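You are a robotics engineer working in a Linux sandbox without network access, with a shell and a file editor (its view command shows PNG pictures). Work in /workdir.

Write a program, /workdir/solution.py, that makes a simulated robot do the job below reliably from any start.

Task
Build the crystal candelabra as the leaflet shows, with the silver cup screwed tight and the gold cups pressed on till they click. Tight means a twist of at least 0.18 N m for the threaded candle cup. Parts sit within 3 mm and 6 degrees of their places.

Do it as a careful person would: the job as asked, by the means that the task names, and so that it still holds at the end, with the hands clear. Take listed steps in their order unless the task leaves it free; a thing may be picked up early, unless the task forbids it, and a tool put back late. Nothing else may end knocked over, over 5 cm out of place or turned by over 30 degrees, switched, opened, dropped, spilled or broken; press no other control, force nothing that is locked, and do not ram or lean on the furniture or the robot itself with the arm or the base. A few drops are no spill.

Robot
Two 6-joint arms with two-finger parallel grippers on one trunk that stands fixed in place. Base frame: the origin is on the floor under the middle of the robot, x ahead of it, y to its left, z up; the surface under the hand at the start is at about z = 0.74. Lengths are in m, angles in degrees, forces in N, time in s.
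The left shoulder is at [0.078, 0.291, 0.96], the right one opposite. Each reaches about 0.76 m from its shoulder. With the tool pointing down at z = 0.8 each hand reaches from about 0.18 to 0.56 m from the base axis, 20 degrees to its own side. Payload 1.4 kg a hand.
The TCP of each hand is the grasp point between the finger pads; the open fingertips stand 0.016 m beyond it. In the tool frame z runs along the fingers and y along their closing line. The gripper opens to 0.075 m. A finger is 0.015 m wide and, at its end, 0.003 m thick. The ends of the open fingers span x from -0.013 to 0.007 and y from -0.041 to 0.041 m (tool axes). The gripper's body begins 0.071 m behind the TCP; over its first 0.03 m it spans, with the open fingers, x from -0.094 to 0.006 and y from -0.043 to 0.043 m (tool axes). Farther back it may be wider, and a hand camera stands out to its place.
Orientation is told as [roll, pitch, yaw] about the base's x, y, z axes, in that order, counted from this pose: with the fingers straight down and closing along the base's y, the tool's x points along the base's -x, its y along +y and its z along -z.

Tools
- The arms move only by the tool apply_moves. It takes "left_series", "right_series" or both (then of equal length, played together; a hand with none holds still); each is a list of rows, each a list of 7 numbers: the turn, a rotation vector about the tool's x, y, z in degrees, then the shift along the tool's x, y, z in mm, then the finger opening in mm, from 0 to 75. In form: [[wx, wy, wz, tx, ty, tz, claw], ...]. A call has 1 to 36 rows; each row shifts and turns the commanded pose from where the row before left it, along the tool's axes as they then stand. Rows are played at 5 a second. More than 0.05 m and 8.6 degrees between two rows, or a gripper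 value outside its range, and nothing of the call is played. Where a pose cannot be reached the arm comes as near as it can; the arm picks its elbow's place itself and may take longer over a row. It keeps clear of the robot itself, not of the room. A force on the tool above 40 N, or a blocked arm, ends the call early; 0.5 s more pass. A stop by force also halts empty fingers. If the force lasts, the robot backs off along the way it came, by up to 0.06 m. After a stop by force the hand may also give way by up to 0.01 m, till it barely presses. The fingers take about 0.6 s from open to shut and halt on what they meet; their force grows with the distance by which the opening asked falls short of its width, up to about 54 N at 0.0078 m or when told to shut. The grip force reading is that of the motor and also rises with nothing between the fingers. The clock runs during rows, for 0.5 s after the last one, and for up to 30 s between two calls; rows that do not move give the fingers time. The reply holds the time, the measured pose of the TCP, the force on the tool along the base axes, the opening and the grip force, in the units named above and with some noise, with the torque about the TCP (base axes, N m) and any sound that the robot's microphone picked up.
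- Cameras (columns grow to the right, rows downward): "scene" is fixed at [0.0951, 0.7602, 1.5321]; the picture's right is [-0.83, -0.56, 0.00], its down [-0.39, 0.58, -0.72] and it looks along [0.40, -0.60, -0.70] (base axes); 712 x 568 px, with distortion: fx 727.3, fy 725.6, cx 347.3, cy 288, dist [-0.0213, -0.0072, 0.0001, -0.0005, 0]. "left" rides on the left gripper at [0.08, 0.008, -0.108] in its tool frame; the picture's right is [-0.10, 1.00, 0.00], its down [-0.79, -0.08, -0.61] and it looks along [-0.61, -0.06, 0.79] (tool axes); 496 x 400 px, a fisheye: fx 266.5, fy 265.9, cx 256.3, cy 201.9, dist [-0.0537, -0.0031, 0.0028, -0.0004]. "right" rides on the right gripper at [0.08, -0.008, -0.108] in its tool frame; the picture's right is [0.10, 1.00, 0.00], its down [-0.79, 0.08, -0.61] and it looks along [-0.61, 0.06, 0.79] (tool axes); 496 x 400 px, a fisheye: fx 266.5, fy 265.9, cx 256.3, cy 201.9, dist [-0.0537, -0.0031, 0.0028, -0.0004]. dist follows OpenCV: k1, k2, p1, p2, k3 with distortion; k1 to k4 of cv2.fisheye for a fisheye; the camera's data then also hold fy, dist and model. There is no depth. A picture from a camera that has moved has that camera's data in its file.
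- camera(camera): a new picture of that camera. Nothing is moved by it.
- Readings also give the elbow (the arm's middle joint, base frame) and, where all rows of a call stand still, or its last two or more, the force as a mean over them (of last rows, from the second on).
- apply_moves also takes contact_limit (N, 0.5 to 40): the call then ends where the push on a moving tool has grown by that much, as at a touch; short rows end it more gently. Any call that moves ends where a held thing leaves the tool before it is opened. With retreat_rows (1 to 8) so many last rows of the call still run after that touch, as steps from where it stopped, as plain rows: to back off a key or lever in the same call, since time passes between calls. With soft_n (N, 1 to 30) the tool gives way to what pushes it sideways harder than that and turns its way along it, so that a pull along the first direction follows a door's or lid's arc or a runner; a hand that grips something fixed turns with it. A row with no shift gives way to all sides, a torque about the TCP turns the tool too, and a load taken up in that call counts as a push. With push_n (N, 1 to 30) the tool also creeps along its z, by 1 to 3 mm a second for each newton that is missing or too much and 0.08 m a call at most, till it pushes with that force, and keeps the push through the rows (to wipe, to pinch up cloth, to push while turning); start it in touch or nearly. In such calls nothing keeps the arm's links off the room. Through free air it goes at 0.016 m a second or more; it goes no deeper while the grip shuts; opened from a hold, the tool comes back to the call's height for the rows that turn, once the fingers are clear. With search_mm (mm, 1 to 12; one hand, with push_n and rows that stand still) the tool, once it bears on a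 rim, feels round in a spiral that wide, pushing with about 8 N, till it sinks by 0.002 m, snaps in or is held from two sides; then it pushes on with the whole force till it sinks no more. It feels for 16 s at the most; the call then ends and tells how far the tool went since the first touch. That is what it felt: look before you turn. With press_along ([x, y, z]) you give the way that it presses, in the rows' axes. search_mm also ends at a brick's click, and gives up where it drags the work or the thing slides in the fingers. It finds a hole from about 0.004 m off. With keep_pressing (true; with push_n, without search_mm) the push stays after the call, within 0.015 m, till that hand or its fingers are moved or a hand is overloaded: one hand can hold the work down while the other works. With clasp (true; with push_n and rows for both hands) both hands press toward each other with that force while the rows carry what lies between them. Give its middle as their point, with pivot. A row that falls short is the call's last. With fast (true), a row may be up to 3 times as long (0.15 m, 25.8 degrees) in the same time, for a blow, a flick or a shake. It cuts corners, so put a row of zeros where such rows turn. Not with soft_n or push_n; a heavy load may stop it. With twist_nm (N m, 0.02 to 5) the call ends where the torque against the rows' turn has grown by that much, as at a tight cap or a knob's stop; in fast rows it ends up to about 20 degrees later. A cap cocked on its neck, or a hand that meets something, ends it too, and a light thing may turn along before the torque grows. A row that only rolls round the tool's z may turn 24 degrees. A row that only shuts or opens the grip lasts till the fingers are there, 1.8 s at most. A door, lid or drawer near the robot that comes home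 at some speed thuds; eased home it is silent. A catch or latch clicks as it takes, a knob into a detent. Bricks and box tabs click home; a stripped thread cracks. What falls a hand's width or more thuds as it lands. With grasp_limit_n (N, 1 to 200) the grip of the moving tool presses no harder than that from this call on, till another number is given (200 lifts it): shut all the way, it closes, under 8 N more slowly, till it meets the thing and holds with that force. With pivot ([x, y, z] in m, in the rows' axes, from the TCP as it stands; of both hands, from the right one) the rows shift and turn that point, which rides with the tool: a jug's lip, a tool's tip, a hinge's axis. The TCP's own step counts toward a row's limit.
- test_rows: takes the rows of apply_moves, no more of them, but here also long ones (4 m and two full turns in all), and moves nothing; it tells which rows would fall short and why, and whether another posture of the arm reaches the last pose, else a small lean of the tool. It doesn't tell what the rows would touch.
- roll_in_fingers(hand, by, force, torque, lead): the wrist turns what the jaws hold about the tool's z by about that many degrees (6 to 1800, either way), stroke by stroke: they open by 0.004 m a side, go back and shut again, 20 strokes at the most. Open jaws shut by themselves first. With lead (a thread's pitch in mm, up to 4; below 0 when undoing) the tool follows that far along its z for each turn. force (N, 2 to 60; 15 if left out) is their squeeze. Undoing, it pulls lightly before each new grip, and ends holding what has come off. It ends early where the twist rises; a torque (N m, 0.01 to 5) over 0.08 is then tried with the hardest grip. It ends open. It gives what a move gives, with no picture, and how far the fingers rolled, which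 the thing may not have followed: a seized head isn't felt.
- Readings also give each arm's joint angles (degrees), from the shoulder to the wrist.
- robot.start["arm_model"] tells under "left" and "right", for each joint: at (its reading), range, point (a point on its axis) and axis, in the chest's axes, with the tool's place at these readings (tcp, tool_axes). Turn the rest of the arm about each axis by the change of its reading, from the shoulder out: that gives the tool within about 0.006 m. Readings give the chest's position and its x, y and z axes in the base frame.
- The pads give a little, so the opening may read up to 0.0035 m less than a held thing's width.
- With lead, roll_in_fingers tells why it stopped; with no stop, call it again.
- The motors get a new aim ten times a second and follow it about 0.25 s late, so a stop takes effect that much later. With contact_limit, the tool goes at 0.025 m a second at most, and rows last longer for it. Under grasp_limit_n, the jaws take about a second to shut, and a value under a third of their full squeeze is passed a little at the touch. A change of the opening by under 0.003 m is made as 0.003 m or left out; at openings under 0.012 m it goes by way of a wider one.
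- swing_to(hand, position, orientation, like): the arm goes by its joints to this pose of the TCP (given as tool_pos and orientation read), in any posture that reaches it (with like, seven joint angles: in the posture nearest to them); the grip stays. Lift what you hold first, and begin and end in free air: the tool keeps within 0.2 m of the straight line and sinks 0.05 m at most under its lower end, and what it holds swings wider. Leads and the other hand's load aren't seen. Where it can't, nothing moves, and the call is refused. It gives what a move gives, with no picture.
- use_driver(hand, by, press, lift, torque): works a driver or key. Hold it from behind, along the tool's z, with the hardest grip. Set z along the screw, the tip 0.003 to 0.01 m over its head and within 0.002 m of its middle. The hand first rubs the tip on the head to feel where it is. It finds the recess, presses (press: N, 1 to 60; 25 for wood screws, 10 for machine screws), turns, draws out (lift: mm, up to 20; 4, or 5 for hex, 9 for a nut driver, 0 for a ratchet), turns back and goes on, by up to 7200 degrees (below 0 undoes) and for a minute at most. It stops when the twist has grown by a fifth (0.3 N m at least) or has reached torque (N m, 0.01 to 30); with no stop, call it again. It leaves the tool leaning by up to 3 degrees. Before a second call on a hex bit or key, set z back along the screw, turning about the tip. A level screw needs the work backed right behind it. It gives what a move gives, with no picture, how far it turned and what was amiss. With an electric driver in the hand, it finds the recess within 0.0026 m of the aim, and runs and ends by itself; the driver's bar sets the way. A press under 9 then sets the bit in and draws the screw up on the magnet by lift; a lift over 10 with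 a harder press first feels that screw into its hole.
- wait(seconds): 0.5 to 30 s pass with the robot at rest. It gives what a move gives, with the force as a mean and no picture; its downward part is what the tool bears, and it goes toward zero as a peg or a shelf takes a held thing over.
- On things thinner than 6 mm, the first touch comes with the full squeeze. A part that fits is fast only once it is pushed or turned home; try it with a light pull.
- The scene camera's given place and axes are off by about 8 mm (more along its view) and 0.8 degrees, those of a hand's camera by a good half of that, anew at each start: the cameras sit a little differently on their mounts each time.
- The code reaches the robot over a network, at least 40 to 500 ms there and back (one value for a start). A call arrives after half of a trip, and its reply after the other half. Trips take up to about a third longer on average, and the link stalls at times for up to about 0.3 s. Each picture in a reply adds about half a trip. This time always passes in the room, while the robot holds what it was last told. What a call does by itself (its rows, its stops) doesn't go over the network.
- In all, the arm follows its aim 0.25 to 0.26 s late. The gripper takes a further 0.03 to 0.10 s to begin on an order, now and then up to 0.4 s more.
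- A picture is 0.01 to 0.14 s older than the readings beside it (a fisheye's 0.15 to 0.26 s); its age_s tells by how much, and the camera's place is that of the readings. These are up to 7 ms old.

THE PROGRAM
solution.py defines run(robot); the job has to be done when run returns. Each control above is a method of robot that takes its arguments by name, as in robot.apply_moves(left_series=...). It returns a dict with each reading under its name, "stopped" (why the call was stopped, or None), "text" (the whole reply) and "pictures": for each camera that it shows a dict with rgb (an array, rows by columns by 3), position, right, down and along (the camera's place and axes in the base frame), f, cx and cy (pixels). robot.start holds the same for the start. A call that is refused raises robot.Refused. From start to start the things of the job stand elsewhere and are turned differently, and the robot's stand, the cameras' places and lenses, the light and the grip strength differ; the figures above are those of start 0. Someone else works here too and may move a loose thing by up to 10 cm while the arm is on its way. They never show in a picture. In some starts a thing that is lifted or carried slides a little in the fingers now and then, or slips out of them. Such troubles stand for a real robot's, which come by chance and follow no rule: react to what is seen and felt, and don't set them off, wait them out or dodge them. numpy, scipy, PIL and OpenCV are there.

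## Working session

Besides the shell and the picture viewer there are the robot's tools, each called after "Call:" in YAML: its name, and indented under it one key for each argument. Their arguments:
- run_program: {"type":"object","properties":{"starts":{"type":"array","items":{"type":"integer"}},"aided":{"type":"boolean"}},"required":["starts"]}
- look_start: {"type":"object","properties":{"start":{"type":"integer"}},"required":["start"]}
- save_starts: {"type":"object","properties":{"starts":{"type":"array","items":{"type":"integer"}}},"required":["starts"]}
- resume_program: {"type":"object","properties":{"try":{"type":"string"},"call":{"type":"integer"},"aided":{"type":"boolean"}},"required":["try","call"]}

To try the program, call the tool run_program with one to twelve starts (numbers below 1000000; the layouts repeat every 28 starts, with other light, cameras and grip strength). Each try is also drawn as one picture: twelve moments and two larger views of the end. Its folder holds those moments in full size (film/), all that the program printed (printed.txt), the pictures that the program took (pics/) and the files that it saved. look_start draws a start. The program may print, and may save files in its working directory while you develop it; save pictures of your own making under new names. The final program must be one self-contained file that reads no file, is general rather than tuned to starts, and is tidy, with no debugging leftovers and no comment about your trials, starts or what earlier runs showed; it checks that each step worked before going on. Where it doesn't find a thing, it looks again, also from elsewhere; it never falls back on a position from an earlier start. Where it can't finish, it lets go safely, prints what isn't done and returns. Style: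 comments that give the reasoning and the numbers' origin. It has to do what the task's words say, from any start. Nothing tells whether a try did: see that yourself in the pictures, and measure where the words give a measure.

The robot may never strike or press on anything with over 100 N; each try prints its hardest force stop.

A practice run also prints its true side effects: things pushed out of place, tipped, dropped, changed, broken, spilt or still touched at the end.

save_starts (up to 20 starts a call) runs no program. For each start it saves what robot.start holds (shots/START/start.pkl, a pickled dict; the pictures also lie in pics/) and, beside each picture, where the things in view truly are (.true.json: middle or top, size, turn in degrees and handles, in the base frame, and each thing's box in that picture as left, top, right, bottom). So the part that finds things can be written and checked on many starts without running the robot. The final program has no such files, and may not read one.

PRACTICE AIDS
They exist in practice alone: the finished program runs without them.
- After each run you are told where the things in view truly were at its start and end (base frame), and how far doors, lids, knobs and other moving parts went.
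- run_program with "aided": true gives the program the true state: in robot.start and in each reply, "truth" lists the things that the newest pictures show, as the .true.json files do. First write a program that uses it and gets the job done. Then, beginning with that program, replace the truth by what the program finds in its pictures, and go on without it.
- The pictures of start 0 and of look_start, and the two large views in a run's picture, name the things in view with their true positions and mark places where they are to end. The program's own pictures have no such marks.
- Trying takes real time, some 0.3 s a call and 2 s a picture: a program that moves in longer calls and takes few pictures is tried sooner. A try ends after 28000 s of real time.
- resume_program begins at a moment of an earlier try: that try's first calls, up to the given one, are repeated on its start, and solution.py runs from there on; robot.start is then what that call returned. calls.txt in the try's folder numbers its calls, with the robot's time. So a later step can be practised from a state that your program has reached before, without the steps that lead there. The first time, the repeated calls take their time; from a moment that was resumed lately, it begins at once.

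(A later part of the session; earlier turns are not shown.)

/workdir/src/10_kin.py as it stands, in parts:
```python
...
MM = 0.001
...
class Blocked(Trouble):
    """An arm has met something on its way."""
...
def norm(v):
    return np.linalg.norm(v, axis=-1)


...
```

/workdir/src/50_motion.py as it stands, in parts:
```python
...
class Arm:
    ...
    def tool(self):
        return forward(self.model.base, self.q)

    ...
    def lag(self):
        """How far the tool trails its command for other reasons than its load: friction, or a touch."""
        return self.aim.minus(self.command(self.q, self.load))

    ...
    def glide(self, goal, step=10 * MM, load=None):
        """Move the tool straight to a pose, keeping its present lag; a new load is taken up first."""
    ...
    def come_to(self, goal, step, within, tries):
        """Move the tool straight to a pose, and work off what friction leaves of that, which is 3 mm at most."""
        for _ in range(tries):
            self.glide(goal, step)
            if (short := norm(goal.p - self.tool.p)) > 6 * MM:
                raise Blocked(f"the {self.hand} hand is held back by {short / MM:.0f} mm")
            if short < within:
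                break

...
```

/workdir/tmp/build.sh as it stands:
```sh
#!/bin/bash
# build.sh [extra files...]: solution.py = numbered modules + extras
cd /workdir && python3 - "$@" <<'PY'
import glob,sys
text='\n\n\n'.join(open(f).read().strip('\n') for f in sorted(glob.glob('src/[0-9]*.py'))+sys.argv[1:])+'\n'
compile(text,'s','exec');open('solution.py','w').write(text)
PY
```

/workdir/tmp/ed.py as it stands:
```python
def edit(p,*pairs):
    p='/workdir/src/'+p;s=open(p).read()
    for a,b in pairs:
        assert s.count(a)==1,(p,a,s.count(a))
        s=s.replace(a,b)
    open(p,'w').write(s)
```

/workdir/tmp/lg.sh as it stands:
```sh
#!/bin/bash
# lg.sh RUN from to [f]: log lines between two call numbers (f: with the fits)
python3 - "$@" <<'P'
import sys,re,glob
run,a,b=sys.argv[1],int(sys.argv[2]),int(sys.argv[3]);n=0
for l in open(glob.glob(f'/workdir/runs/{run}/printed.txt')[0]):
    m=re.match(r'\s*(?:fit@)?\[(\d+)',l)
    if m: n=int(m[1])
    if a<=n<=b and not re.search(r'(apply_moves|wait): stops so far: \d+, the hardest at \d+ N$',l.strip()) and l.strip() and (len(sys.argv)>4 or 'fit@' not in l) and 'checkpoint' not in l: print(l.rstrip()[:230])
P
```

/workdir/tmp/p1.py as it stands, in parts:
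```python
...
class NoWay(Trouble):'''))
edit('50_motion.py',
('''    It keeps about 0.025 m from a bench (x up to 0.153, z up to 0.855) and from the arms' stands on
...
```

Call:
resume_program:
  try: "058_start75"
  call: 675

```text
start 75: the program ran to its end; ended at 1086 s after 9 calls; force stops 0; side effects: candelabra cup is still touched; picture: runs/059_start75/film.png
truly, at the start (base frame, m): candelabra foot middle [0.41, -0.06, 0.825], turned -90.0 degrees; large crystal ball middle [0.382, 0.181, 0.757], turned 9.0 degrees; spacer ring middle [0.366, -0.195, 0.747], turned 158.0 degrees; large crystal ball middle [0.628, 0.235, 0.757], turned 98.0 degrees; cross arm middle [0.24, 0.07, 0.761], turned 85.0 degrees; small crystal ball middle [0.408, 0.409, 0.755], turned 55.0 degrees; drip dish middle [0.274, -0.136, 0.746], turned 73.0 degrees; drip dish middle [0.246, -0.46, 0.746], turned -124.0 degrees; drip dish middle [0.26, -0.338, 0.746], turned 160.0 degrees; taper candle middle [0.362, -0.269, 0.798], turned -88.0 degrees; taper candle middle [0.365, -0.331, 0.798], turned -88.0 degrees; taper candle middle [0.367, -0.393, 0.798], turned -88.0 degrees; crystal drop middle [0.323, 0.303, 0.746], turned -75.0 degrees; crystal drop middle [0.524, 0.156, 0.746], turned 13.0 degrees; crystal drop middle [0.399, 0.097, 0.746], turned -4.0 degrees; crystal drop middle [0.493, 0.339, 0.746], turned -114.0 degrees
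truly, at the end (base frame, m): candelabra foot middle [0.358, 0.06, 0.825], turned -58.0 degrees; large crystal ball middle [0.358, 0.06, 0.783], turned -11.0 degrees; spacer ring middle [0.359, 0.06, 0.807], turned 177.0 degrees; large crystal ball middle [0.358, 0.059, 0.831], turned 100.0 degrees; cross arm middle [0.358, 0.059, 0.869], turned 90.0 degrees; small crystal ball middle [0.358, 0.06, 0.879], turned -5.0 degrees; drip dish middle [0.359, 0.059, 0.9], turned 92.0 degrees; drip dish middle [0.357, 0.179, 0.882], turned 26.0 degrees; drip dish middle [0.358, -0.06, 0.882], turned -91.0 degrees; taper candle middle [0.362, -0.269, 0.798], turned -88.0 degrees; taper candle middle [0.365, -0.331, 0.798], turned -88.0 degrees; taper candle middle [0.367, -0.393, 0.798], turned -88.0 degrees; crystal drop middle [0.359, -0.001, 0.841], turned -24.0 degrees; crystal drop middle [0.418, 0.059, 0.841], turned 15.0 degrees; crystal drop middle [0.358, 0.118, 0.841], turned -15.0 degrees; threaded candle cup middle [0.517, -0.2, 0.756], turned -131.0 degrees
##### 13 silver cup
[675] TAKE silver cup at [ 0.52 -0.2 ] left cost 1.0 pitch 138 z7 spot [1.  9.5] lean 48 lift 0.0
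   fit@[679] candle block s=0.51 n=611 d=[-1.1  -2.97  0.  ] r=[0.   0.   0.04]
   fit@[679] silver cup s=0.35 n=323 d=[-0.93 -0.26  0.  ] r=[ 0.    0.   -0.93]
[680] glide left [  4.9   -5.06 -16.74] short [ 1.37 -0.12 -2.34] lag was [-0.58  0.25  1.5 ] is [ 0.79  0.08 -0.82] jlag [ 0.01  0.23 -0.26  0.02  0.09  0.32] F [-2.9  3.5  1.4] low [26.28 26.23 83.05 38.65]
[681] glide left [  7.64  -5.3  -20.61] short [-2.37  2.15 -2.2 ] lag was [ 0.79  0.08 -0.82] is [-1.58  2.16 -3.15] jlag [ 0.   -0.04  0.44  0.2  -0.03  0.39] F [-4.2  3.5  2.1] low [ 7.9   7.94 64.07 18.71]
[682] glide left [-2.37  2.15 -2.2 ] short [0.33 0.06 1.16] lag was [-1.58  2.16 -3.15] is [-1.24  2.25 -1.99] jlag [ 0.01 -0.17  0.5   0.18  0.05  0.34] F [-0.1 -1.6  1.4] low [ 4.47  4.48 61.46 17.19]
[683] glide left [0.33 0.06 1.16] short [-0.36 -0.34  0.85] lag was [-1.24  2.25 -1.99] is [-1.61  1.94 -1.13] jlag [-0.04 -0.34  0.7   0.06  0.1   0.33] F [ 2.3 -2.4 -0.4] low [ 4.79  4.79 61.77 17.5 ]
[684] closed True 17.1 lag [-1.11  1.94 -2.13]
```

```bash
cd /workdir/tmp; : > CK; python3 - <<'EOF'
from ed import edit
edit('50_motion.py',('''        """Move the tool straight to a pose, and work off what friction leaves of that, which is 3 mm at most."""
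        for _ in range(tries):
            self.glide(goal, step)
            if (short := norm(goal.p - self.tool.p)) > 6 * MM:
                raise Blocked(f"the {self.hand} hand is held back by {short / MM:.0f} mm")
''','''        """Move the tool straight to a pose, and work off what friction leaves of that."""
        for _ in range(tries):
            self.glide(goal, step)
            # Friction alone makes the tool trail its command by up to 5 mm at the end of the arm's reach.
            if min(short := norm(goal.p - self.tool.p), norm(self.lag[3:])) > 6 * MM:
                raise Blocked(f"the {self.hand} hand is held back by {short / MM:.0f} mm")
'''))
EOF
cd ..; for f in $(grep -l "slipped" runs/0[45]*/printed.txt); do echo "== $f"; grep -n -B40 -A25 "^Trouble: .*slipped" $f | grep "TAKE\|slipped\|HANDOVER\|SETDOWN\|line_up\|regain\|LOOKROUND\|left the\|\] closed" | cut -c1-150 | grep -B2 -A2 "Trouble" | cut -d- -f2- ; done 2>&1 | head -120
```

```text
== runs/041_start16/printed.txt
[564] closed True 51.6 lag [-0.28 -1.18  1.6 ]
   [565] apply_moves: stopped in row 5 (right hand): the held thing left the tool; the commanded pose is now the measured one
353:Trouble: the drip dish slipped out of the right hand.
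[580] regain drip dish [0.39 0.03 0.75] [0. 0. 1.] 0.58
[580] TAKE drip dish at [0.39 0.03] left cost 1.2 pitch 48 z8 spot [ 3.  11.5] lean 48 lift 0.0
-
[624] HANDOVER
   [625] apply_moves: stopped in row 9 (right hand): the held thing left the tool; the commanded pose is now the measured one
391:Trouble: the silver cup slipped out of the right hand.
[638] regain silver cup [ 0.43 -0.09  0.76] [ 0.  0. -1.] 0.45
[638] TAKE silver cup at [ 0.43 -0.09] right cost 0.4 pitch -168 z31 spot [1.  9.5] lean 12 lift 0.0
== runs/047_start23/printed.txt
[876] HANDOVER
   [877] apply_moves: stopped in row 5 (right hand): the held thing left the tool; the commanded pose is now the measured one
513:Trouble: the gold cup slipped out of the right hand.
[891] regain gold cup [ 0.62 -0.15  0.75] [-0.16 -0.99  0.  ] 0.5
[891] TAKE gold cup at [ 0.62 -0.15] right cost 2.2 pitch None z29 spot [-0.41  9.04] lean 31 lift 3.7
== runs/050_start31/printed.txt
[660] HANDOVER
   [661] apply_moves: stopped in row 4 (right hand): the held thing left the tool; the commanded pose is now the measured one
408:Trouble: the silver cup slipped out of the right hand.
[676] regain silver cup [ 0.38 -0.33  0.75] [-0.58  0.77  0.28] 0.3
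[676] TAKE silver cup at [ 0.38 -0.33] right cost 1.4 pitch 36 z31 spot [1.  9.5] lean 38 lift 0.0
== runs/050_start32/printed.txt
[225] closed True 7.6 lag [-0.91 -0.32 -1.15]
   [226] apply_moves: stopped in row 9 (right hand): the held thing left the tool; the commanded pose is now the measured one
87:Trouble: the foot slipped out of the right hand.
[241] regain foot [ 0.36 -0.28  0.82] [0. 0. 1.] 0.53
[241] TAKE foot at [ 0.36 -0.28] right cost 0.0 pitch 36 z138 spot [-2.  1.] lean 36 lift 0.0
-
[688] closed True 52.9 lag [0.7  0.28 0.51]
   [692] apply_moves: heard: thud | stopped in row 9 (left hand): the held thing left the tool; the commanded pose is now the measured one
412:Trouble: the drip dish slipped out of the left hand.
[707] regain drip dish [0.54 0.18 0.75] [0. 0. 1.] 0.63
[707] TAKE drip dish at [0.54 0.18] left cost 0.7 pitch 30 z8 spot [ 3.  11.5] lean 30 lift 0.0
== runs/051_start42/printed.txt
[152] closed True 7.3 lag [ 0.56  2.28 -0.8 ]
   [153] apply_moves: stopped in row 9 (right hand): the held thing left the tool; the commanded pose is now the measured one
47:Trouble: the foot slipped out of the right hand.
[170] regain foot [0.53 0.06 0.82] [0. 0. 1.] 0.57
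[170] TAKE foot at [0.53 0.06] right cost 0.0 pitch 36 z138 spot [-2.  1.] lean 36 lift 0.0
== runs/051_start43/printed.txt
[177] closed True 27.4 lag [-0.52  1.32 -0.67]
   [178] apply_moves: stopped in row 5 (right hand): the held thing left the tool; the commanded pose is now the measured one
62:Trouble: the gold cup slipped out of the right hand.
[192] regain gold cup [ 0.44 -0.31  0.75] [-0.73  0.68  0.  ] 0.38
[192] TAKE gold cup at [ 0.44 -0.31] right cost 0.3 pitch -72 z25 spot [0. 6.] lean 18 lift 0.0
== runs/057_start53/printed.txt
[185] closed True 39.5 lag [-0.73 -1.02  0.91]
   [189] apply_moves: heard: thud | stopped in row 10 (right hand): the held thing left the tool; the commanded pose is now the measured one
63:Trouble: the large ball slipped out of the right hand.
[204] regain large ball [ 0.59 -0.17  0.76] [ 0.51 -0.45  0.73] 0.3
[204] TAKE large ball at [0.34 0.4 ] left cost 0.3 pitch 30 z17 spot [0. 6.] lean 30 lift 0.0
== runs/057_start55/printed.txt
[143] closed True 14.8 lag [-1.82 -0.29 -1.92]
   [144] apply_moves: stopped in row 5 (left hand): the held thing left the tool; the commanded pose is now the measured one
44:Trouble: the drop slipped out of the left hand.
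[158] regain drop [0.41 0.08 0.75] [-0.9  -0.43  0.1 ] 0.34
[158] TAKE drop at [0.41 0.08] left cost 0.5 pitch -108 z52 spot [1.  9.5] lean 24 lift 0.0
```

```bash
cd /workdir; tmp/build.sh src/x_dev.py; cat tmp/CK; du -sh runs; df -h /workdir | tail -1
```

```text
18G	runs
/dev/vda        252G   20G   63G  24% /
```

Call:
run_program:
  starts: [63,64,67,70,71,72,73,96]

```text
start 63: the program ran to its end; ended at 1704 s after 968 calls; force stops 0; side effects: none; picture: runs/060_start63/film.png
truly, at the start (base frame, m): candelabra foot middle [0.455, 0.094, 0.825], turned -91.0 degrees; large crystal ball middle [0.429, 0.567, 0.757], turned 108.0 degrees; spacer ring middle [0.506, 0.209, 0.747], turned -80.0 degrees; large crystal ball middle [0.707, 0.346, 0.757], turned 171.0 degrees; cross arm middle [0.303, 0.362, 0.761], turned -85.0 degrees; small crystal ball middle [0.638, 0.352, 0.755], turned -159.0 degrees; drip dish middle [0.238, -0.109, 0.746], turned 93.0 degrees; drip dish middle [0.382, -0.23, 0.746], turned -85.0 degrees; drip dish middle [0.276, -0.292, 0.746], turned -70.0 degrees; taper candle middle [0.584, -0.142, 0.798], turned -87.0 degrees; taper candle middle [0.587, -0.204, 0.798], turned -87.0 degrees; taper candle middle [0.59, -0.266, 0.798], turned -87.0 degrees; crystal drop middle [0.457, 0.392, 0.746], turned 131.0 degrees; crystal drop middle [0.429, 0.468, 0.746], turned -172.0 degrees; crystal drop middle [0.588, 0.203, 0.746], turned -146.0 degrees; crystal drop middle [0.326, 0.11, 0.746], turned 67.0 degrees
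truly, at the end (base frame, m): candelabra foot middle [0.422, 0.152, 0.825], turned -71.0 degrees; large crystal ball middle [0.421, 0.152, 0.783], turned 46.0 degrees; spacer ring middle [0.421, 0.151, 0.807], turned -91.0 degrees; large crystal ball middle [0.421, 0.152, 0.831], turned -168.0 degrees; cross arm middle [0.422, 0.153, 0.869], turned -93.0 degrees; small crystal ball middle [0.422, 0.152, 0.879], turned 169.0 degrees; drip dish middle [0.416, 0.033, 0.882], turned -176.0 degrees; drip dish middle [0.421, 0.152, 0.9], turned -46.0 degrees; drip dish middle [0.427, 0.273, 0.882], turned -1.0 degrees; taper candle middle [0.428, 0.273, 0.947], turned -60.0 degrees; taper candle middle [0.416, 0.032, 0.947], turned -50.0 degrees; taper candle middle [0.422, 0.152, 0.971], turned -40.0 degrees; crystal drop middle [0.424, 0.212, 0.841], turned 87.0 degrees; crystal drop middle [0.482, 0.15, 0.841], turned 84.0 degrees; crystal drop middle [0.361, 0.156, 0.841], turned 150.0 degrees; crystal drop middle [0.418, 0.093, 0.841], turned -73.0 degrees
ld cup s=0.31 n=200 d=[-0.12 -0.19  0.21] r=[0. 0. 0.]
[964] locate candle 0.36 [-0.01  0.28 -0.7 ] 0.4
   fit@[963, 964] foot s=0.37 n=2223 d=[ 0.26 -0.61 -0.31] r=[0. 0. 0.]; cross arm s=0.36 n=4189 d=[ 0.07  0.26 -0.43] r=[ 0.13  0.04 -0.08]
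   fit@[963, 964] candle s=0.62 n=452 d=[-0.06 -0.17 -0.95] r=[-0.03  0.03  0.  ]; gold cup s=0.38 n=416 d=[0.06 0.38 0.04] r=[0. 0. 0.]
[964] locate candle 0.62 [-0.14 -0.58 -0.99] 0.1
The candelabra is built.
.                                                                                                                                                                                                                                                                                                                                                                                                                                                                                                                                                                                                                                                                                                                                                                                                                                                                                                                                                                                                                                                                                                                                                                                                                                                                                                                                                                                                                                                                                                                                                                                                                                                                                                                                                                                                                                                                                                                                                                                                                                                                                
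END steps 19 calls 968 t 1703.5 cpu 234

start 64: the program ran to its end; ended at 1517 s after 1000 calls; force stops 0; side effects: none; picture: runs/060_start64/film.png
truly, at the start (base frame, m): candelabra foot middle [0.466, -0.003, 0.825], turned -86.0 degrees; large crystal ball middle [0.67, 0.268, 0.757], turned -123.0 degrees; spacer ring middle [0.346, -0.205, 0.747], turned 101.0 degrees; large crystal ball middle [0.362, -0.137, 0.757], turned -98.0 degrees; cross arm middle [0.378, 0.324, 0.761], turned 84.0 degrees; small crystal ball middle [0.332, 0.126, 0.755], turned 129.0 degrees; drip dish middle [0.258, -0.092, 0.746], turned -110.0 degrees; drip dish middle [0.512, -0.129, 0.746], turned -96.0 degrees; drip dish middle [0.334, -0.452, 0.746], turned 106.0 degrees; taper candle middle [0.535, -0.232, 0.798], turned -103.0 degrees; taper candle middle [0.521, -0.293, 0.798], turned -103.0 degrees; taper candle middle [0.507, -0.353, 0.798], turned -103.0 degrees; crystal drop middle [0.638, 0.368, 0.746], turned 58.0 degrees; crystal drop middle [0.336, 0.053, 0.746], turned -74.0 degrees; crystal drop middle [0.6, 0.107, 0.746], turned -70.0 degrees; crystal drop middle [0.587, 0.192, 0.746], turned 33.0 degrees
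truly, at the end (base frame, m): candelabra foot middle [0.407, 0.109, 0.825], turned -65.0 degrees; large crystal ball middle [0.408, 0.11, 0.831], turned -153.0 degrees; spacer ring middle [0.407, 0.109, 0.807], turned 131.0 degrees; large crystal ball middle [0.408, 0.109, 0.783], turned -78.0 degrees; cross arm middle [0.408, 0.11, 0.869], turned 88.0 degrees; small crystal ball middle [0.408, 0.109, 0.879], turned 79.0 degrees; drip dish middle [0.412, 0.23, 0.882], turned -30.0 degrees; drip dish middle [0.408, 0.11, 0.9], turned -66.0 degrees; drip dish middle [0.403, -0.01, 0.882], turned -175.0 degrees; taper candle middle [0.402, -0.01, 0.947], turned -70.0 degrees; taper candle middle [0.413, 0.23, 0.947], turned -40.0 degrees; taper candle middle [0.407, 0.109, 0.971], turned -40.0 degrees; crystal drop middle [0.467, 0.107, 0.841], turned 102.0 degrees; crystal drop middle [0.41, 0.17, 0.841], turned 34.0 degrees; crystal drop middle [0.405, 0.049, 0.841], turned 142.0 degrees; crystal drop middle [0.347, 0.112, 0.841], turned 31.0 degrees
gold cup s=0.54 n=205 d=[ 0.05 -0.15  0.28] r=[0. 0. 0.]
[996] locate candle 0.56 [ 0.04  0.08 -0.32] 0.3
   fit@[995, 996] foot s=0.41 n=2442 d=[-0.33 -0.62  0.02] r=[0. 0. 0.]; cross arm s=0.42 n=4100 d=[-0.12 -0.18 -0.17] r=[0.13 0.07 0.05]
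   fit@[995, 996] candle s=0.62 n=492 d=[-0.66 -0.04 -0.3 ] r=[ 0.15 -0.45  0.  ]; gold cup s=0.44 n=425 d=[0.12 0.09 0.24] r=[0. 0. 0.]
[996] locate candle 0.62 [-0.36  0.   -0.53] 0.5
The candelabra is built.
.                                                                                                                                                                                                                                                                                                                                                                                                                                                                                                                                                                                                                                                                                                                                                                                                                                                                                                                                                                                                                                                                                                                                                                                                                                                                                                                                                                                                                                                                                                                                                                                                                                                                                                                                                                                                                                                                                                                                                                                                                                                                                
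END steps 19 calls 1000 t 1517.4 cpu 246

start 67: the program ran to its end; ended at 1926 s after 1037 calls; force stops 0; side effects: none; picture: runs/060_start67/film.png
truly, at the start (base frame, m): candelabra foot middle [0.33, -0.008, 0.825], turned 11.0 degrees; large crystal ball middle [0.576, 0.415, 0.757], turned 69.0 degrees; spacer ring middle [0.617, 0.526, 0.747], turned 39.0 degrees; large crystal ball middle [0.367, 0.13, 0.757], turned -55.0 degrees; cross arm middle [0.261, 0.369, 0.761], turned -102.0 degrees; small crystal ball middle [0.437, 0.165, 0.755], turned 169.0 degrees; drip dish middle [0.207, 0.051, 0.746], turned -4.0 degrees; drip dish middle [0.258, -0.288, 0.746], turned 132.0 degrees; drip dish middle [0.328, -0.19, 0.746], turned -36.0 degrees; taper candle middle [0.457, -0.142, 0.798], turned -88.0 degrees; taper candle middle [0.459, -0.204, 0.798], turned -88.0 degrees; taper candle middle [0.46, -0.266, 0.798], turned -88.0 degrees; crystal drop middle [0.385, 0.34, 0.746], turned 159.0 degrees; crystal drop middle [0.636, 0.415, 0.746], turned -171.0 degrees; crystal drop middle [0.267, 0.546, 0.746], turned -99.0 degrees; crystal drop middle [0.517, 0.105, 0.746], turned 176.0 degrees
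truly, at the end (base frame, m): candelabra foot middle [0.317, 0.125, 0.825], turned 39.0 degrees; large crystal ball middle [0.317, 0.125, 0.831], turned 7.0 degrees; spacer ring middle [0.316, 0.125, 0.807], turned -10.0 degrees; large crystal ball middle [0.316, 0.125, 0.783], turned -62.0 degrees; cross arm middle [0.316, 0.126, 0.869], turned -91.0 degrees; small crystal ball middle [0.317, 0.125, 0.879], turned 177.0 degrees; drip dish middle [0.317, 0.125, 0.9], turned 23.0 degrees; drip dish middle [0.313, 0.006, 0.882], turned 160.0 degrees; drip dish middle [0.319, 0.246, 0.882], turned 12.0 degrees; taper candle middle [0.32, 0.246, 0.947], turned -41.0 degrees; taper candle middle [0.314, 0.006, 0.947], turned -88.0 degrees; taper candle middle [0.317, 0.124, 0.971], turned -29.0 degrees; crystal drop middle [0.318, 0.185, 0.841], turned 105.0 degrees; crystal drop middle [0.256, 0.127, 0.841], turned 154.0 degrees; crystal drop middle [0.314, 0.066, 0.841], turned 14.0 degrees; crystal drop middle [0.376, 0.123, 0.841], turned 56.0 degrees
33] locate candle 0.61 [-0.33  0.98 -1.8 ] 0.4
   fit@[1032, 1033] foot s=0.37 n=2426 d=[ 0.02 -0.82  0.37] r=[0. 0. 0.]; cross arm s=0.38 n=4480 d=[-0.5  -0.17 -0.09] r=[-0.03  0.35  0.01]
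   fit@[1032, 1033] candle s=0.57 n=290 d=[-0.24 -0.07 -0.  ] r=[-0.33 -0.64  0.  ]; gold cup s=0.44 n=375 d=[ 0.13 -0.31  0.38] r=[0. 0. 0.]
[1033] locate candle 0.57 [ 0.22 -0.06 -0.38] 0.5
The candelabra is built.
.                                                                                                                                                                                                                                                                                                                                                                                                                                                                                                                                                                                                                                                                                                                                                                                                                                                                                                                                                                                                                                                                                                                                                                                                                                                                                                                                                                                                                                                                                                                                                                                                                                                                                                                                                                                                                                                                                                                                                                                                                                                                                
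END steps 19 calls 1037 t 1925.8 cpu 250 
@312/s4 the cross arm is no longer where it was.

start 70: the program ran to its end; ended at 1504 s after 958 calls; force stops 0; side effects: none; picture: runs/060_start70/film.png
truly, at the start (base frame, m): candelabra foot middle [0.529, 0.06, 0.825], turned 75.0 degrees; large crystal ball middle [0.479, 0.471, 0.757], turned -131.0 degrees; spacer ring middle [0.623, 0.287, 0.747], turned -85.0 degrees; large crystal ball middle [0.44, 0.208, 0.757], turned -159.0 degrees; cross arm middle [0.325, 0.275, 0.761], turned -90.0 degrees; small crystal ball middle [0.362, -0.036, 0.755], turned 129.0 degrees; drip dish middle [0.392, -0.422, 0.746], turned 160.0 degrees; drip dish middle [0.373, -0.119, 0.746], turned 118.0 degrees; drip dish middle [0.245, -0.139, 0.746], turned -161.0 degrees; taper candle middle [0.572, -0.11, 0.798], turned -107.0 degrees; taper candle middle [0.554, -0.169, 0.798], turned -107.0 degrees; taper candle middle [0.536, -0.228, 0.798], turned -107.0 degrees; crystal drop middle [0.466, 0.367, 0.746], turned -99.0 degrees; crystal drop middle [0.619, 0.365, 0.746], turned 145.0 degrees; crystal drop middle [0.504, 0.2, 0.746], turned 5.0 degrees; crystal drop middle [0.372, 0.047, 0.746], turned 141.0 degrees
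truly, at the end (base frame, m): candelabra foot middle [0.382, 0.074, 0.825], turned 95.0 degrees; large crystal ball middle [0.381, 0.073, 0.783], turned 174.0 degrees; spacer ring middle [0.381, 0.073, 0.807], turned -114.0 degrees; large crystal ball middle [0.382, 0.074, 0.831], turned -180.0 degrees; cross arm middle [0.381, 0.073, 0.869], turned -89.0 degrees; small crystal ball middle [0.382, 0.073, 0.879], turned 140.0 degrees; drip dish middle [0.381, 0.073, 0.9], turned -130.0 degrees; drip dish middle [0.379, 0.193, 0.882], turned 127.0 degrees; drip dish middle [0.383, -0.046, 0.882], turned -50.0 degrees; taper candle middle [0.383, -0.047, 0.947], turned -89.0 degrees; taper candle middle [0.38, 0.193, 0.947], turned -60.0 degrees; taper candle middle [0.382, 0.073, 0.971], turned -69.0 degrees; crystal drop middle [0.382, 0.014, 0.841], turned 122.0 degrees; crystal drop middle [0.321, 0.072, 0.841], turned -30.0 degrees; crystal drop middle [0.38, 0.133, 0.841], turned 91.0 degrees; crystal drop middle [0.44, 0.075, 0.841], turned 156.0 degrees
ld cup s=0.39 n=172 d=[0.16 0.15 0.51] r=[0. 0. 0.]
[954] locate candle 0.66 [ 0.43 -0.36 -1.22] 1.3
   fit@[953, 954] foot s=0.40 n=2417 d=[ 0.25  0.04 -0.12] r=[0. 0. 0.]; cross arm s=0.43 n=4527 d=[-0.22  0.02 -0.34] r=[-0.02  0.03  0.01]
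   fit@[953, 954] candle s=0.49 n=467 d=[-0.67 -0.24 -1.83] r=[-0.    0.63  0.  ]; gold cup s=0.45 n=392 d=[ 0.01 -0.01 -0.  ] r=[0. 0. 0.]
[954] locate candle 0.49 [-1.27 -0.22 -1.82] 0.7
The candelabra is built.
.                                                                                                                                                                                                                                                                                                                                                                                                                                                                                                                                                                                                                                                                                                                                                                                                                                                                                                                                                                                                                                                                                                                                                                                                                                                                                                                                                                                                                                                                                                                                                                                                                                                                                                                                                                                                                                                                                                                                                                                                                                                                                
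END steps 19 calls 958 t 1503.4 cpu 230

start 71: the program ran to its end; ended at 1732 s after 1018 calls; force stops 0; side effects: none; picture: runs/060_start71/film.png
truly, at the start (base frame, m): candelabra foot middle [0.578, -0.078, 0.825], turned 6.0 degrees; large crystal ball middle [0.517, 0.378, 0.757], turned -13.0 degrees; spacer ring middle [0.48, 0.123, 0.747], turned 93.0 degrees; large crystal ball middle [0.613, 0.079, 0.757], turned 118.0 degrees; cross arm middle [0.334, 0.184, 0.761], turned 112.0 degrees; small crystal ball middle [0.721, 0.373, 0.755], turned 40.0 degrees; drip dish middle [0.332, -0.029, 0.746], turned 165.0 degrees; drip dish middle [0.435, -0.028, 0.746], turned -136.0 degrees; drip dish middle [0.34, -0.162, 0.746], turned 69.0 degrees; taper candle middle [0.518, -0.224, 0.798], turned -92.0 degrees; taper candle middle [0.516, -0.286, 0.798], turned -92.0 degrees; taper candle middle [0.513, -0.348, 0.798], turned -92.0 degrees; crystal drop middle [0.523, 0.182, 0.746], turned -55.0 degrees; crystal drop middle [0.539, 0.074, 0.746], turned -5.0 degrees; crystal drop middle [0.49, 0.069, 0.746], turned 9.0 degrees; crystal drop middle [0.698, 0.281, 0.746], turned 160.0 degrees
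truly, at the end (base frame, m): candelabra foot middle [0.309, -0.126, 0.825], turned 19.0 degrees; large crystal ball middle [0.309, -0.125, 0.831], turned -85.0 degrees; spacer ring middle [0.309, -0.125, 0.807], turned 51.0 degrees; large crystal ball middle [0.309, -0.125, 0.783], turned 79.0 degrees; cross arm middle [0.309, -0.126, 0.869], turned 89.0 degrees; small crystal ball middle [0.309, -0.125, 0.879], turned -12.0 degrees; drip dish middle [0.308, -0.246, 0.882], turned 140.0 degrees; drip dish middle [0.309, -0.126, 0.9], turned -159.0 degrees; drip dish middle [0.31, -0.006, 0.882], turned 54.0 degrees; taper candle middle [0.307, -0.246, 0.947], turned -101.0 degrees; taper candle middle [0.31, -0.007, 0.947], turned -51.0 degrees; taper candle middle [0.309, -0.126, 0.971], turned -52.0 degrees; crystal drop middle [0.309, -0.067, 0.841], turned 51.0 degrees; crystal drop middle [0.307, -0.186, 0.841], turned -140.0 degrees; crystal drop middle [0.368, -0.126, 0.841], turned -1.0 degrees; crystal drop middle [0.248, -0.125, 0.841], turned -178.0 degrees
 cup s=0.45 n=413 d=[0.14 0.3  0.34] r=[0. 0. 0.]
[1014] locate candle 0.6 [-0.78 -0.17 -2.  ] 0.6
   fit@[1013, 1014] foot s=0.42 n=2282 d=[-0.02  0.07 -0.05] r=[0. 0. 0.]; cross arm s=0.44 n=3984 d=[-0.29 -0.16 -0.21] r=[0.03 0.08 0.12]
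   fit@[1013, 1014] candle s=0.50 n=207 d=[-1.03 -0.41  0.03] r=[ 0.21 -0.21  0.  ]; gold cup s=0.52 n=268 d=[ 0.22 -0.03  0.14] r=[0. 0. 0.]
[1014] locate candle 0.5 [-1.05 -0.18 -0.11] 0.3
The candelabra is built.
.                                                                                                                                                                                                                                                                                                                                                                                                                                                                                                                                                                                                                                                                                                                                                                                                                                                                                                                                                                                                                                                                                                                                                                                                                                                                                                                                                                                                                                                                                                                                                                                                                                                                                                                                                                                                                                                                                                                                                                                                                                                                                
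END steps 19 calls 1018 t 1731.7 cpu 232

start 72: the program ran to its end; ended at 1593 s after 988 calls; force stops 0; side effects: none; picture: runs/060_start72/film.png
truly, at the start (base frame, m): candelabra foot middle [0.513, 0.015, 0.825], turned -88.0 degrees; large crystal ball middle [0.604, 0.162, 0.757], turned -130.0 degrees; spacer ring middle [0.285, -0.064, 0.747], turned 61.0 degrees; large crystal ball middle [0.637, 0.079, 0.757], turned 151.0 degrees; cross arm middle [0.332, 0.244, 0.761], turned -92.0 degrees; small crystal ball middle [0.463, 0.521, 0.755], turned 147.0 degrees; drip dish middle [0.421, -0.126, 0.746], turned -90.0 degrees; drip dish middle [0.391, 0.029, 0.746], turned -105.0 degrees; drip dish middle [0.29, 0.028, 0.746], turned 84.0 degrees; taper candle middle [0.629, -0.149, 0.798], turned -113.0 degrees; taper candle middle [0.605, -0.206, 0.798], turned -113.0 degrees; taper candle middle [0.581, -0.263, 0.798], turned -113.0 degrees; crystal drop middle [0.493, 0.324, 0.746], turned -30.0 degrees; crystal drop middle [0.51, 0.22, 0.746], turned 174.0 degrees; crystal drop middle [0.631, -0.055, 0.746], turned 163.0 degrees; crystal drop middle [0.489, 0.44, 0.746], turned 169.0 degrees
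truly, at the end (base frame, m): candelabra foot middle [0.427, 0.144, 0.825], turned -65.0 degrees; large crystal ball middle [0.427, 0.143, 0.831], turned -127.0 degrees; spacer ring middle [0.427, 0.143, 0.807], turned 102.0 degrees; large crystal ball middle [0.427, 0.144, 0.783], turned 151.0 degrees; cross arm middle [0.427, 0.144, 0.869], turned -91.0 degrees; small crystal ball middle [0.427, 0.143, 0.879], turned 95.0 degrees; drip dish middle [0.426, 0.143, 0.9], turned -61.0 degrees; drip dish middle [0.424, 0.025, 0.882], turned -146.0 degrees; drip dish middle [0.429, 0.264, 0.882], turned 133.0 degrees; taper candle middle [0.425, 0.023, 0.947], turned -84.0 degrees; taper candle middle [0.429, 0.264, 0.947], turned -80.0 degrees; taper candle middle [0.427, 0.143, 0.971], turned -70.0 degrees; crystal drop middle [0.486, 0.143, 0.841], turned 134.0 degrees; crystal drop middle [0.426, 0.084, 0.841], turned 75.0 degrees; crystal drop middle [0.366, 0.145, 0.841], turned 164.0 degrees; crystal drop middle [0.429, 0.203, 0.841], turned 104.0 degrees
arm s=0.41 n=3835 d=[-0.19  0.25 -0.25] r=[-0.   -0.13 -0.  ]
   fit@[983, 984] candle s=0.55 n=223 d=[-0.04 -0.33  0.24] r=[-0.09 -0.09  0.  ]; gold cup s=0.39 n=137 d=[0.11 0.04 0.04] r=[0. 0. 0.]
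[984] locate candle 0.55 [-0.07 -0.45  0.2 ] 0.2
The candelabra is built.
.                                                                                                                                                                                                                                                                                                                                                                                                                                                                                                                                                                                                                                                                                                                                                                                                                                                                                                                                                                                                                                                                                                                                                                                                                                                                                                                                                                                                                                                                                                                                                                                                                                                                                                                                                                                                                                                                                                                                                                                                                                                                                
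END steps 19 calls 988 t 1592.6 cpu 240 
@252/s3 the large ball slipped out of the left hand.
@446/s8 the right arm was stopped in row 2 (right hand): the held thing left the tool; the commanded pose is now the measured one.

start 73: the program ran to its end; ended at 1553 s after 928 calls; force stops 0; side effects: none; picture: runs/060_start73/film.png
truly, at the start (base frame, m): candelabra foot middle [0.523, 0.004, 0.825], turned -80.0 degrees; large crystal ball middle [0.458, 0.463, 0.757], turned 89.0 degrees; spacer ring middle [0.532, -0.159, 0.747], turned 110.0 degrees; large crystal ball middle [0.366, -0.074, 0.757], turned 19.0 degrees; cross arm middle [0.386, 0.279, 0.761], turned 92.0 degrees; small crystal ball middle [0.653, 0.079, 0.755], turned -164.0 degrees; drip dish middle [0.417, -0.235, 0.746], turned 25.0 degrees; drip dish middle [0.314, -0.181, 0.746], turned 130.0 degrees; drip dish middle [0.494, -0.362, 0.746], turned -51.0 degrees; taper candle middle [0.595, -0.213, 0.798], turned -90.0 degrees; taper candle middle [0.594, -0.275, 0.798], turned -90.0 degrees; taper candle middle [0.594, -0.337, 0.798], turned -90.0 degrees; crystal drop middle [0.456, 0.267, 0.746], turned 97.0 degrees; crystal drop middle [0.521, 0.207, 0.746], turned -81.0 degrees; crystal drop middle [0.565, 0.479, 0.746], turned 50.0 degrees; crystal drop middle [0.426, -0.115, 0.746], turned 29.0 degrees
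truly, at the end (base frame, m): candelabra foot middle [0.318, 0.064, 0.825], turned -47.0 degrees; large crystal ball middle [0.319, 0.064, 0.783], turned 30.0 degrees; spacer ring middle [0.319, 0.064, 0.807], turned 138.0 degrees; large crystal ball middle [0.318, 0.064, 0.831], turned 29.0 degrees; cross arm middle [0.318, 0.063, 0.869], turned 89.0 degrees; small crystal ball middle [0.319, 0.063, 0.879], turned -177.0 degrees; drip dish middle [0.319, 0.183, 0.882], turned 73.0 degrees; drip dish middle [0.318, 0.063, 0.9], turned 147.0 degrees; drip dish middle [0.316, -0.057, 0.882], turned -4.0 degrees; taper candle middle [0.317, -0.057, 0.947], turned -59.0 degrees; taper candle middle [0.319, 0.063, 0.971], turned -39.0 degrees; taper candle middle [0.32, 0.183, 0.947], turned -30.0 degrees; crystal drop middle [0.319, 0.124, 0.841], turned 122.0 degrees; crystal drop middle [0.318, 0.004, 0.841], turned 134.0 degrees; crystal drop middle [0.258, 0.064, 0.841], turned -18.0 degrees; crystal drop middle [0.378, 0.062, 0.841], turned 118.0 degrees
  ]; gold cup s=0.48 n=196 d=[0.19 0.27 0.23] r=[0. 0. 0.]
[924] locate candle 0.7 [-0.12 -0.56 -0.18] 0.4
   fit@[923, 924] foot s=0.44 n=2155 d=[0.02 0.49 0.05] r=[0. 0. 0.]; cross arm s=0.44 n=4451 d=[-0.32  0.33  0.01] r=[ 0.15  0.   -0.01]
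   fit@[923, 924] candle s=0.64 n=494 d=[-0.32 -0.43 -1.6 ] r=[ 0.53 -0.88  0.  ]; gold cup s=0.46 n=391 d=[0.11 0.03 0.13] r=[0. 0. 0.]
[924] locate candle 0.64 [ 0.39  0.02 -1.71] 1.1
The candelabra is built.
.                                                                                                                                                                                                                                                                                                                                                                                                                                                                                                                                                                                                                                                                                                                                                                                                                                                                                                                                                                                                                                                                                                                                                                                                                                                                                                                                                                                                                                                                                                                                                                                                                                                                                                                                                                                                                                                                                                                                                                                                                                                                                
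END steps 19 calls 928 t 1553.1 cpu 226

start 96: the program ran to its end; ended at 1642 s after 1012 calls; force stops 0; side effects: none; picture: runs/060_start96/film.png
truly, at the start (base frame, m): candelabra foot middle [0.438, -0.011, 0.825], turned -178.0 degrees; large crystal ball middle [0.442, 0.554, 0.757], turned -89.0 degrees; spacer ring middle [0.362, 0.119, 0.747], turned 87.0 degrees; large crystal ball middle [0.601, 0.175, 0.757], turned -69.0 degrees; cross arm middle [0.333, 0.3, 0.761], turned 80.0 degrees; small crystal ball middle [0.495, 0.174, 0.755], turned -47.0 degrees; drip dish middle [0.425, -0.136, 0.746], turned 40.0 degrees; drip dish middle [0.391, -0.286, 0.746], turned -121.0 degrees; drip dish middle [0.282, 0.0, 0.746], turned 63.0 degrees; taper candle middle [0.553, -0.054, 0.798], turned -87.0 degrees; taper candle middle [0.556, -0.116, 0.798], turned -87.0 degrees; taper candle middle [0.559, -0.178, 0.798], turned -87.0 degrees; crystal drop middle [0.48, 0.348, 0.746], turned -98.0 degrees; crystal drop middle [0.477, 0.429, 0.746], turned -100.0 degrees; crystal drop middle [0.728, 0.402, 0.746], turned -2.0 degrees; crystal drop middle [0.673, 0.398, 0.746], turned -6.0 degrees
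truly, at the end (base frame, m): candelabra foot middle [0.329, -0.017, 0.825], turned -162.0 degrees; large crystal ball middle [0.329, -0.018, 0.831], turned 179.0 degrees; spacer ring middle [0.33, -0.017, 0.807], turned 65.0 degrees; large crystal ball middle [0.33, -0.017, 0.783], turned -100.0 degrees; cross arm middle [0.329, -0.016, 0.869], turned 86.0 degrees; small crystal ball middle [0.33, -0.017, 0.879], turned -81.0 degrees; drip dish middle [0.32, -0.136, 0.882], turned 47.0 degrees; drip dish middle [0.338, 0.103, 0.882], turned -63.0 degrees; drip dish middle [0.329, -0.016, 0.9], turned 61.0 degrees; taper candle middle [0.329, -0.018, 0.971], turned -107.0 degrees; taper candle middle [0.338, 0.103, 0.947], turned -91.0 degrees; taper candle middle [0.321, -0.136, 0.947], turned -71.0 degrees; crystal drop middle [0.389, -0.021, 0.841], turned -19.0 degrees; crystal drop middle [0.333, 0.043, 0.841], turned -28.0 degrees; crystal drop middle [0.269, -0.012, 0.841], turned 105.0 degrees; crystal drop middle [0.326, -0.076, 0.841], turned 121.0 degrees
up s=0.43 n=251 d=[0.14 0.23 0.25] r=[0. 0. 0.]
[1008] locate candle 0.48 [ 0.45 -0.63 -2.07] 0.9
   fit@[1007, 1008] foot s=0.40 n=2165 d=[ 0.19 -1.02 -0.38] r=[0. 0. 0.]; cross arm s=0.42 n=4445 d=[ 0.05 -0.41 -0.37] r=[ 0.07 -0.16  0.03]
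   fit@[1007, 1008] candle s=0.57 n=362 d=[-0.32 -0.15  0.43] r=[ 0.35 -0.7   0.  ]; gold cup s=0.46 n=359 d=[0.18 0.2  0.23] r=[0. 0. 0.]
[1008] locate candle 0.57 [ 0.15 -0.02  0.21] 1.0
The candelabra is built.
.                                                                                                                                                                                                                                                                                                                                                                                                                                                                                                                                                                                                                                                                                                                                                                                                                                                                                                                                                                                                                                                                                                                                                                                                                                                                                                                                                                                                                                                                                                                                                                                                                                                                                                                                                                                                                                                                                                                                                                                                                                                                                
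END steps 19 calls 1012 t 1641.7 cpu 239
```

```bash
cd /workdir; tmp/lg.sh 060_start72 425 480 f | cut -c1-230
```

```text
[426] lined [0.71 0.72 4.8 ] tilt 0.7
[427] lower 7.8 short -0.6 lag [-0.54  1.29 -1.21] z 113.7
[428] lower 4.4 short -1.0 lag [-1.03  0.07 -0.19] z 108.3
   fit@[430, 431] drop s=0.52 n=363 d=[-0.53  0.34 -0.26] r=[-0.25 -0.33 -0.  ]
[431] entered drop 0.6
[432] lower 32.0 short 0.1 lag [-0.77  0.88 -0.24] z 76.3
   fit@[436, 437] foot s=0.41 n=717 d=[-0.34 -0.18 -0.15] r=[0. 0. 0.]; cross arm s=0.48 n=2414 d=[ 0.22 -0.01  0.2 ] r=[ 0.12 -0.23  0.02]
   fit@[436, 437] drop s=0.48 n=438 d=[-0.16 -0.33  0.07] r=[-0.17  0.16  0.  ]; cross arm s=0.81 n=163 d=[-0.1   0.17  0.19] r=[0. 0. 0.]
[437] locate drop 0.48 [-0.14 -0.59 -0.12] 0.1
##### 8 drop
[437] TAKE drop at [ 0.63 -0.06] right cost 1.1 pitch None z52 spot [ 1.46 10.41] lean 45 lift 0.7
   fit@[440] candle block s=0.45 n=406 d=[ 2.1  -0.91  0.  ] r=[0. 0. 3.]
   fit@[440] drop s=0.57 n=210 d=[-0.05  3.29  0.  ] r=[0.   0.   2.07]
   fit@[443] candle block s=0.53 n=959 d=[-2.65  1.6   0.  ] r=[ 0.    0.   -3.36]
   fit@[443] drop s=0.54 n=225 d=[0.36 0.09 0.  ] r=[0.   0.   0.26]
   [446] apply_moves: stopped in row 2 (right hand): the held thing left the tool; the commanded pose is now the measured one
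Trouble: the right arm was stopped in row 2 (right hand): the held thing left the tool; the commanded pose is now the measured one.
[446] RECOVER 1
[448] TAKE drop at [ 0.63 -0.05] right cost 1.8 pitch None z52 spot [ 1.91 10.75] lean 35 lift 1.4
   fit@[451] candle block s=0.41 n=300 d=[ 5.97 -0.17  0.  ] r=[0.   0.   0.42]
   fit@[451] drop s=0.55 n=217 d=[5.75 0.62 0.  ] r=[ 0.   0.  -1.1]
   fit@[454] candle block s=0.58 n=659 d=[-1.82 -0.59  0.  ] r=[ 0.    0.   -0.16]
   fit@[454] drop s=0.49 n=235 d=[-0.47 -0.12  0.  ] r=[ 0.    0.   -0.09]
[459] closed True 16.4 lag [-0.01  0.79  0.33]
[460] SETDOWN drop
[465] set down [ 0.4  -0.24  0.79]
[465] LOOKNEAR [ 0.4  -0.24  0.75] ['drop']
   fit@[469, 472, 475] drip dish s=0.48 n=472 d=[1.64 0.76 0.  ] r=[0. 0. 0.]
   fit@[469, 472, 475] gold cup s=0.39 n=409 d=[0.76 1.04 0.  ] r=[0.   0.   0.62]
   fit@[469, 472, 475] silver cup s=0.29 n=674 d=[1.11 1.37 0.  ] r=[0.   0.   0.04]
[475] regain drop [ 0.4  -0.25  0.75] [0.87 0.48 0.1 ] 0.38
[475] still lost []
[475] TAKE drop at [ 0.4  -0.25] right cost 0.8 pitch 72 z52 spot [1.  9.5] lean 13 lift 0.0
   fit@[478] candle block s=0.72 n=179 d=[-2.03 -2.33  0.  ] r=[0.   0.   0.18]
   fit@[478] drop s=0.32 n=209 d=[-0.32 -1.27  0.  ] r=[ 0.    0.   -0.46]
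```

```bash
cd /workdir; ls shots | tr '\n' ' '; ls shots/0 shots/0/* | head -20
```

```text
0 1 10 11 12 13 14 15 16 17 18 19 2 20 21 22 23 24 25 26 27 3 4 5 6 7 8 9 shots/0/start.pkl

shots/0:
pics
start.pkl

shots/0/pics:
000_left.json
000_left.png
000_left.true.json
000_right.json
000_right.png
000_right.true.json
000_scene.json
000_scene.png
000_scene.true.json
```

View /workdir/runs/060_start72/film.png

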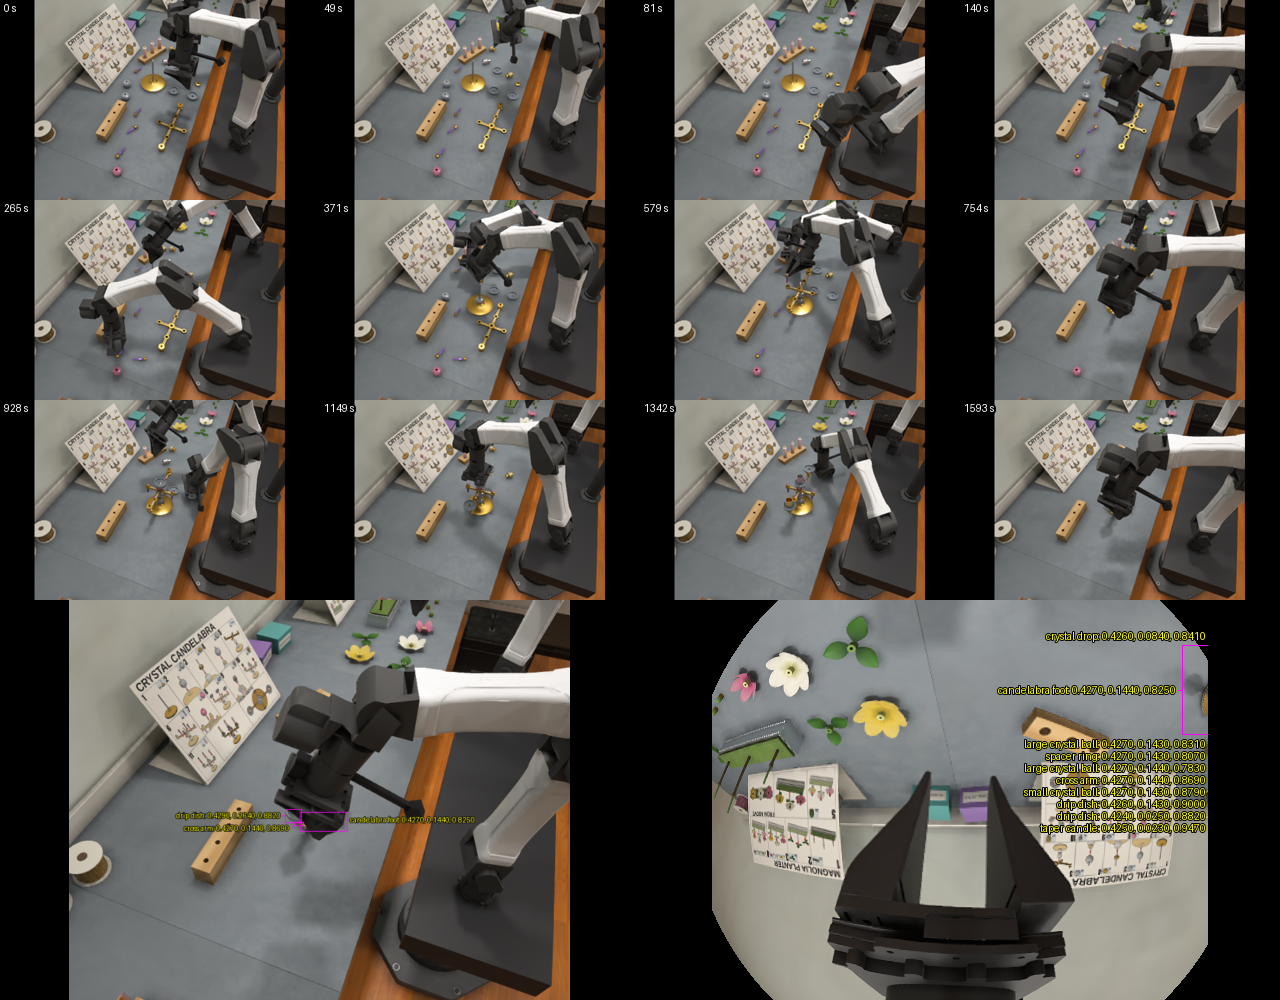

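```bash
cd /workdir/tmp; export OMP_NUM_THREADS=1 OPENBLAS_NUM_THREADS=1; cat > t17.py <<'EOF'
import cv2,numpy as np
sift=cv2.SIFT_create(contrastThreshold=0.02)
def load(s): return cv2.resize(cv2.imread(f'/workdir/shots/{s}/pics/000_scene.png'),None,fx=2,fy=2,interpolation=cv2.INTER_CUBIC)
ref=load(16)
# corners of the leaflet: the largest bright blob
g=cv2.cvtColor(ref,cv2.COLOR_BGR2GRAY)
cv2.imwrite('a.png',ref[:700,:900])
EOF
rm -f a.png; python3 t17.py
```

```text
(no output)
```

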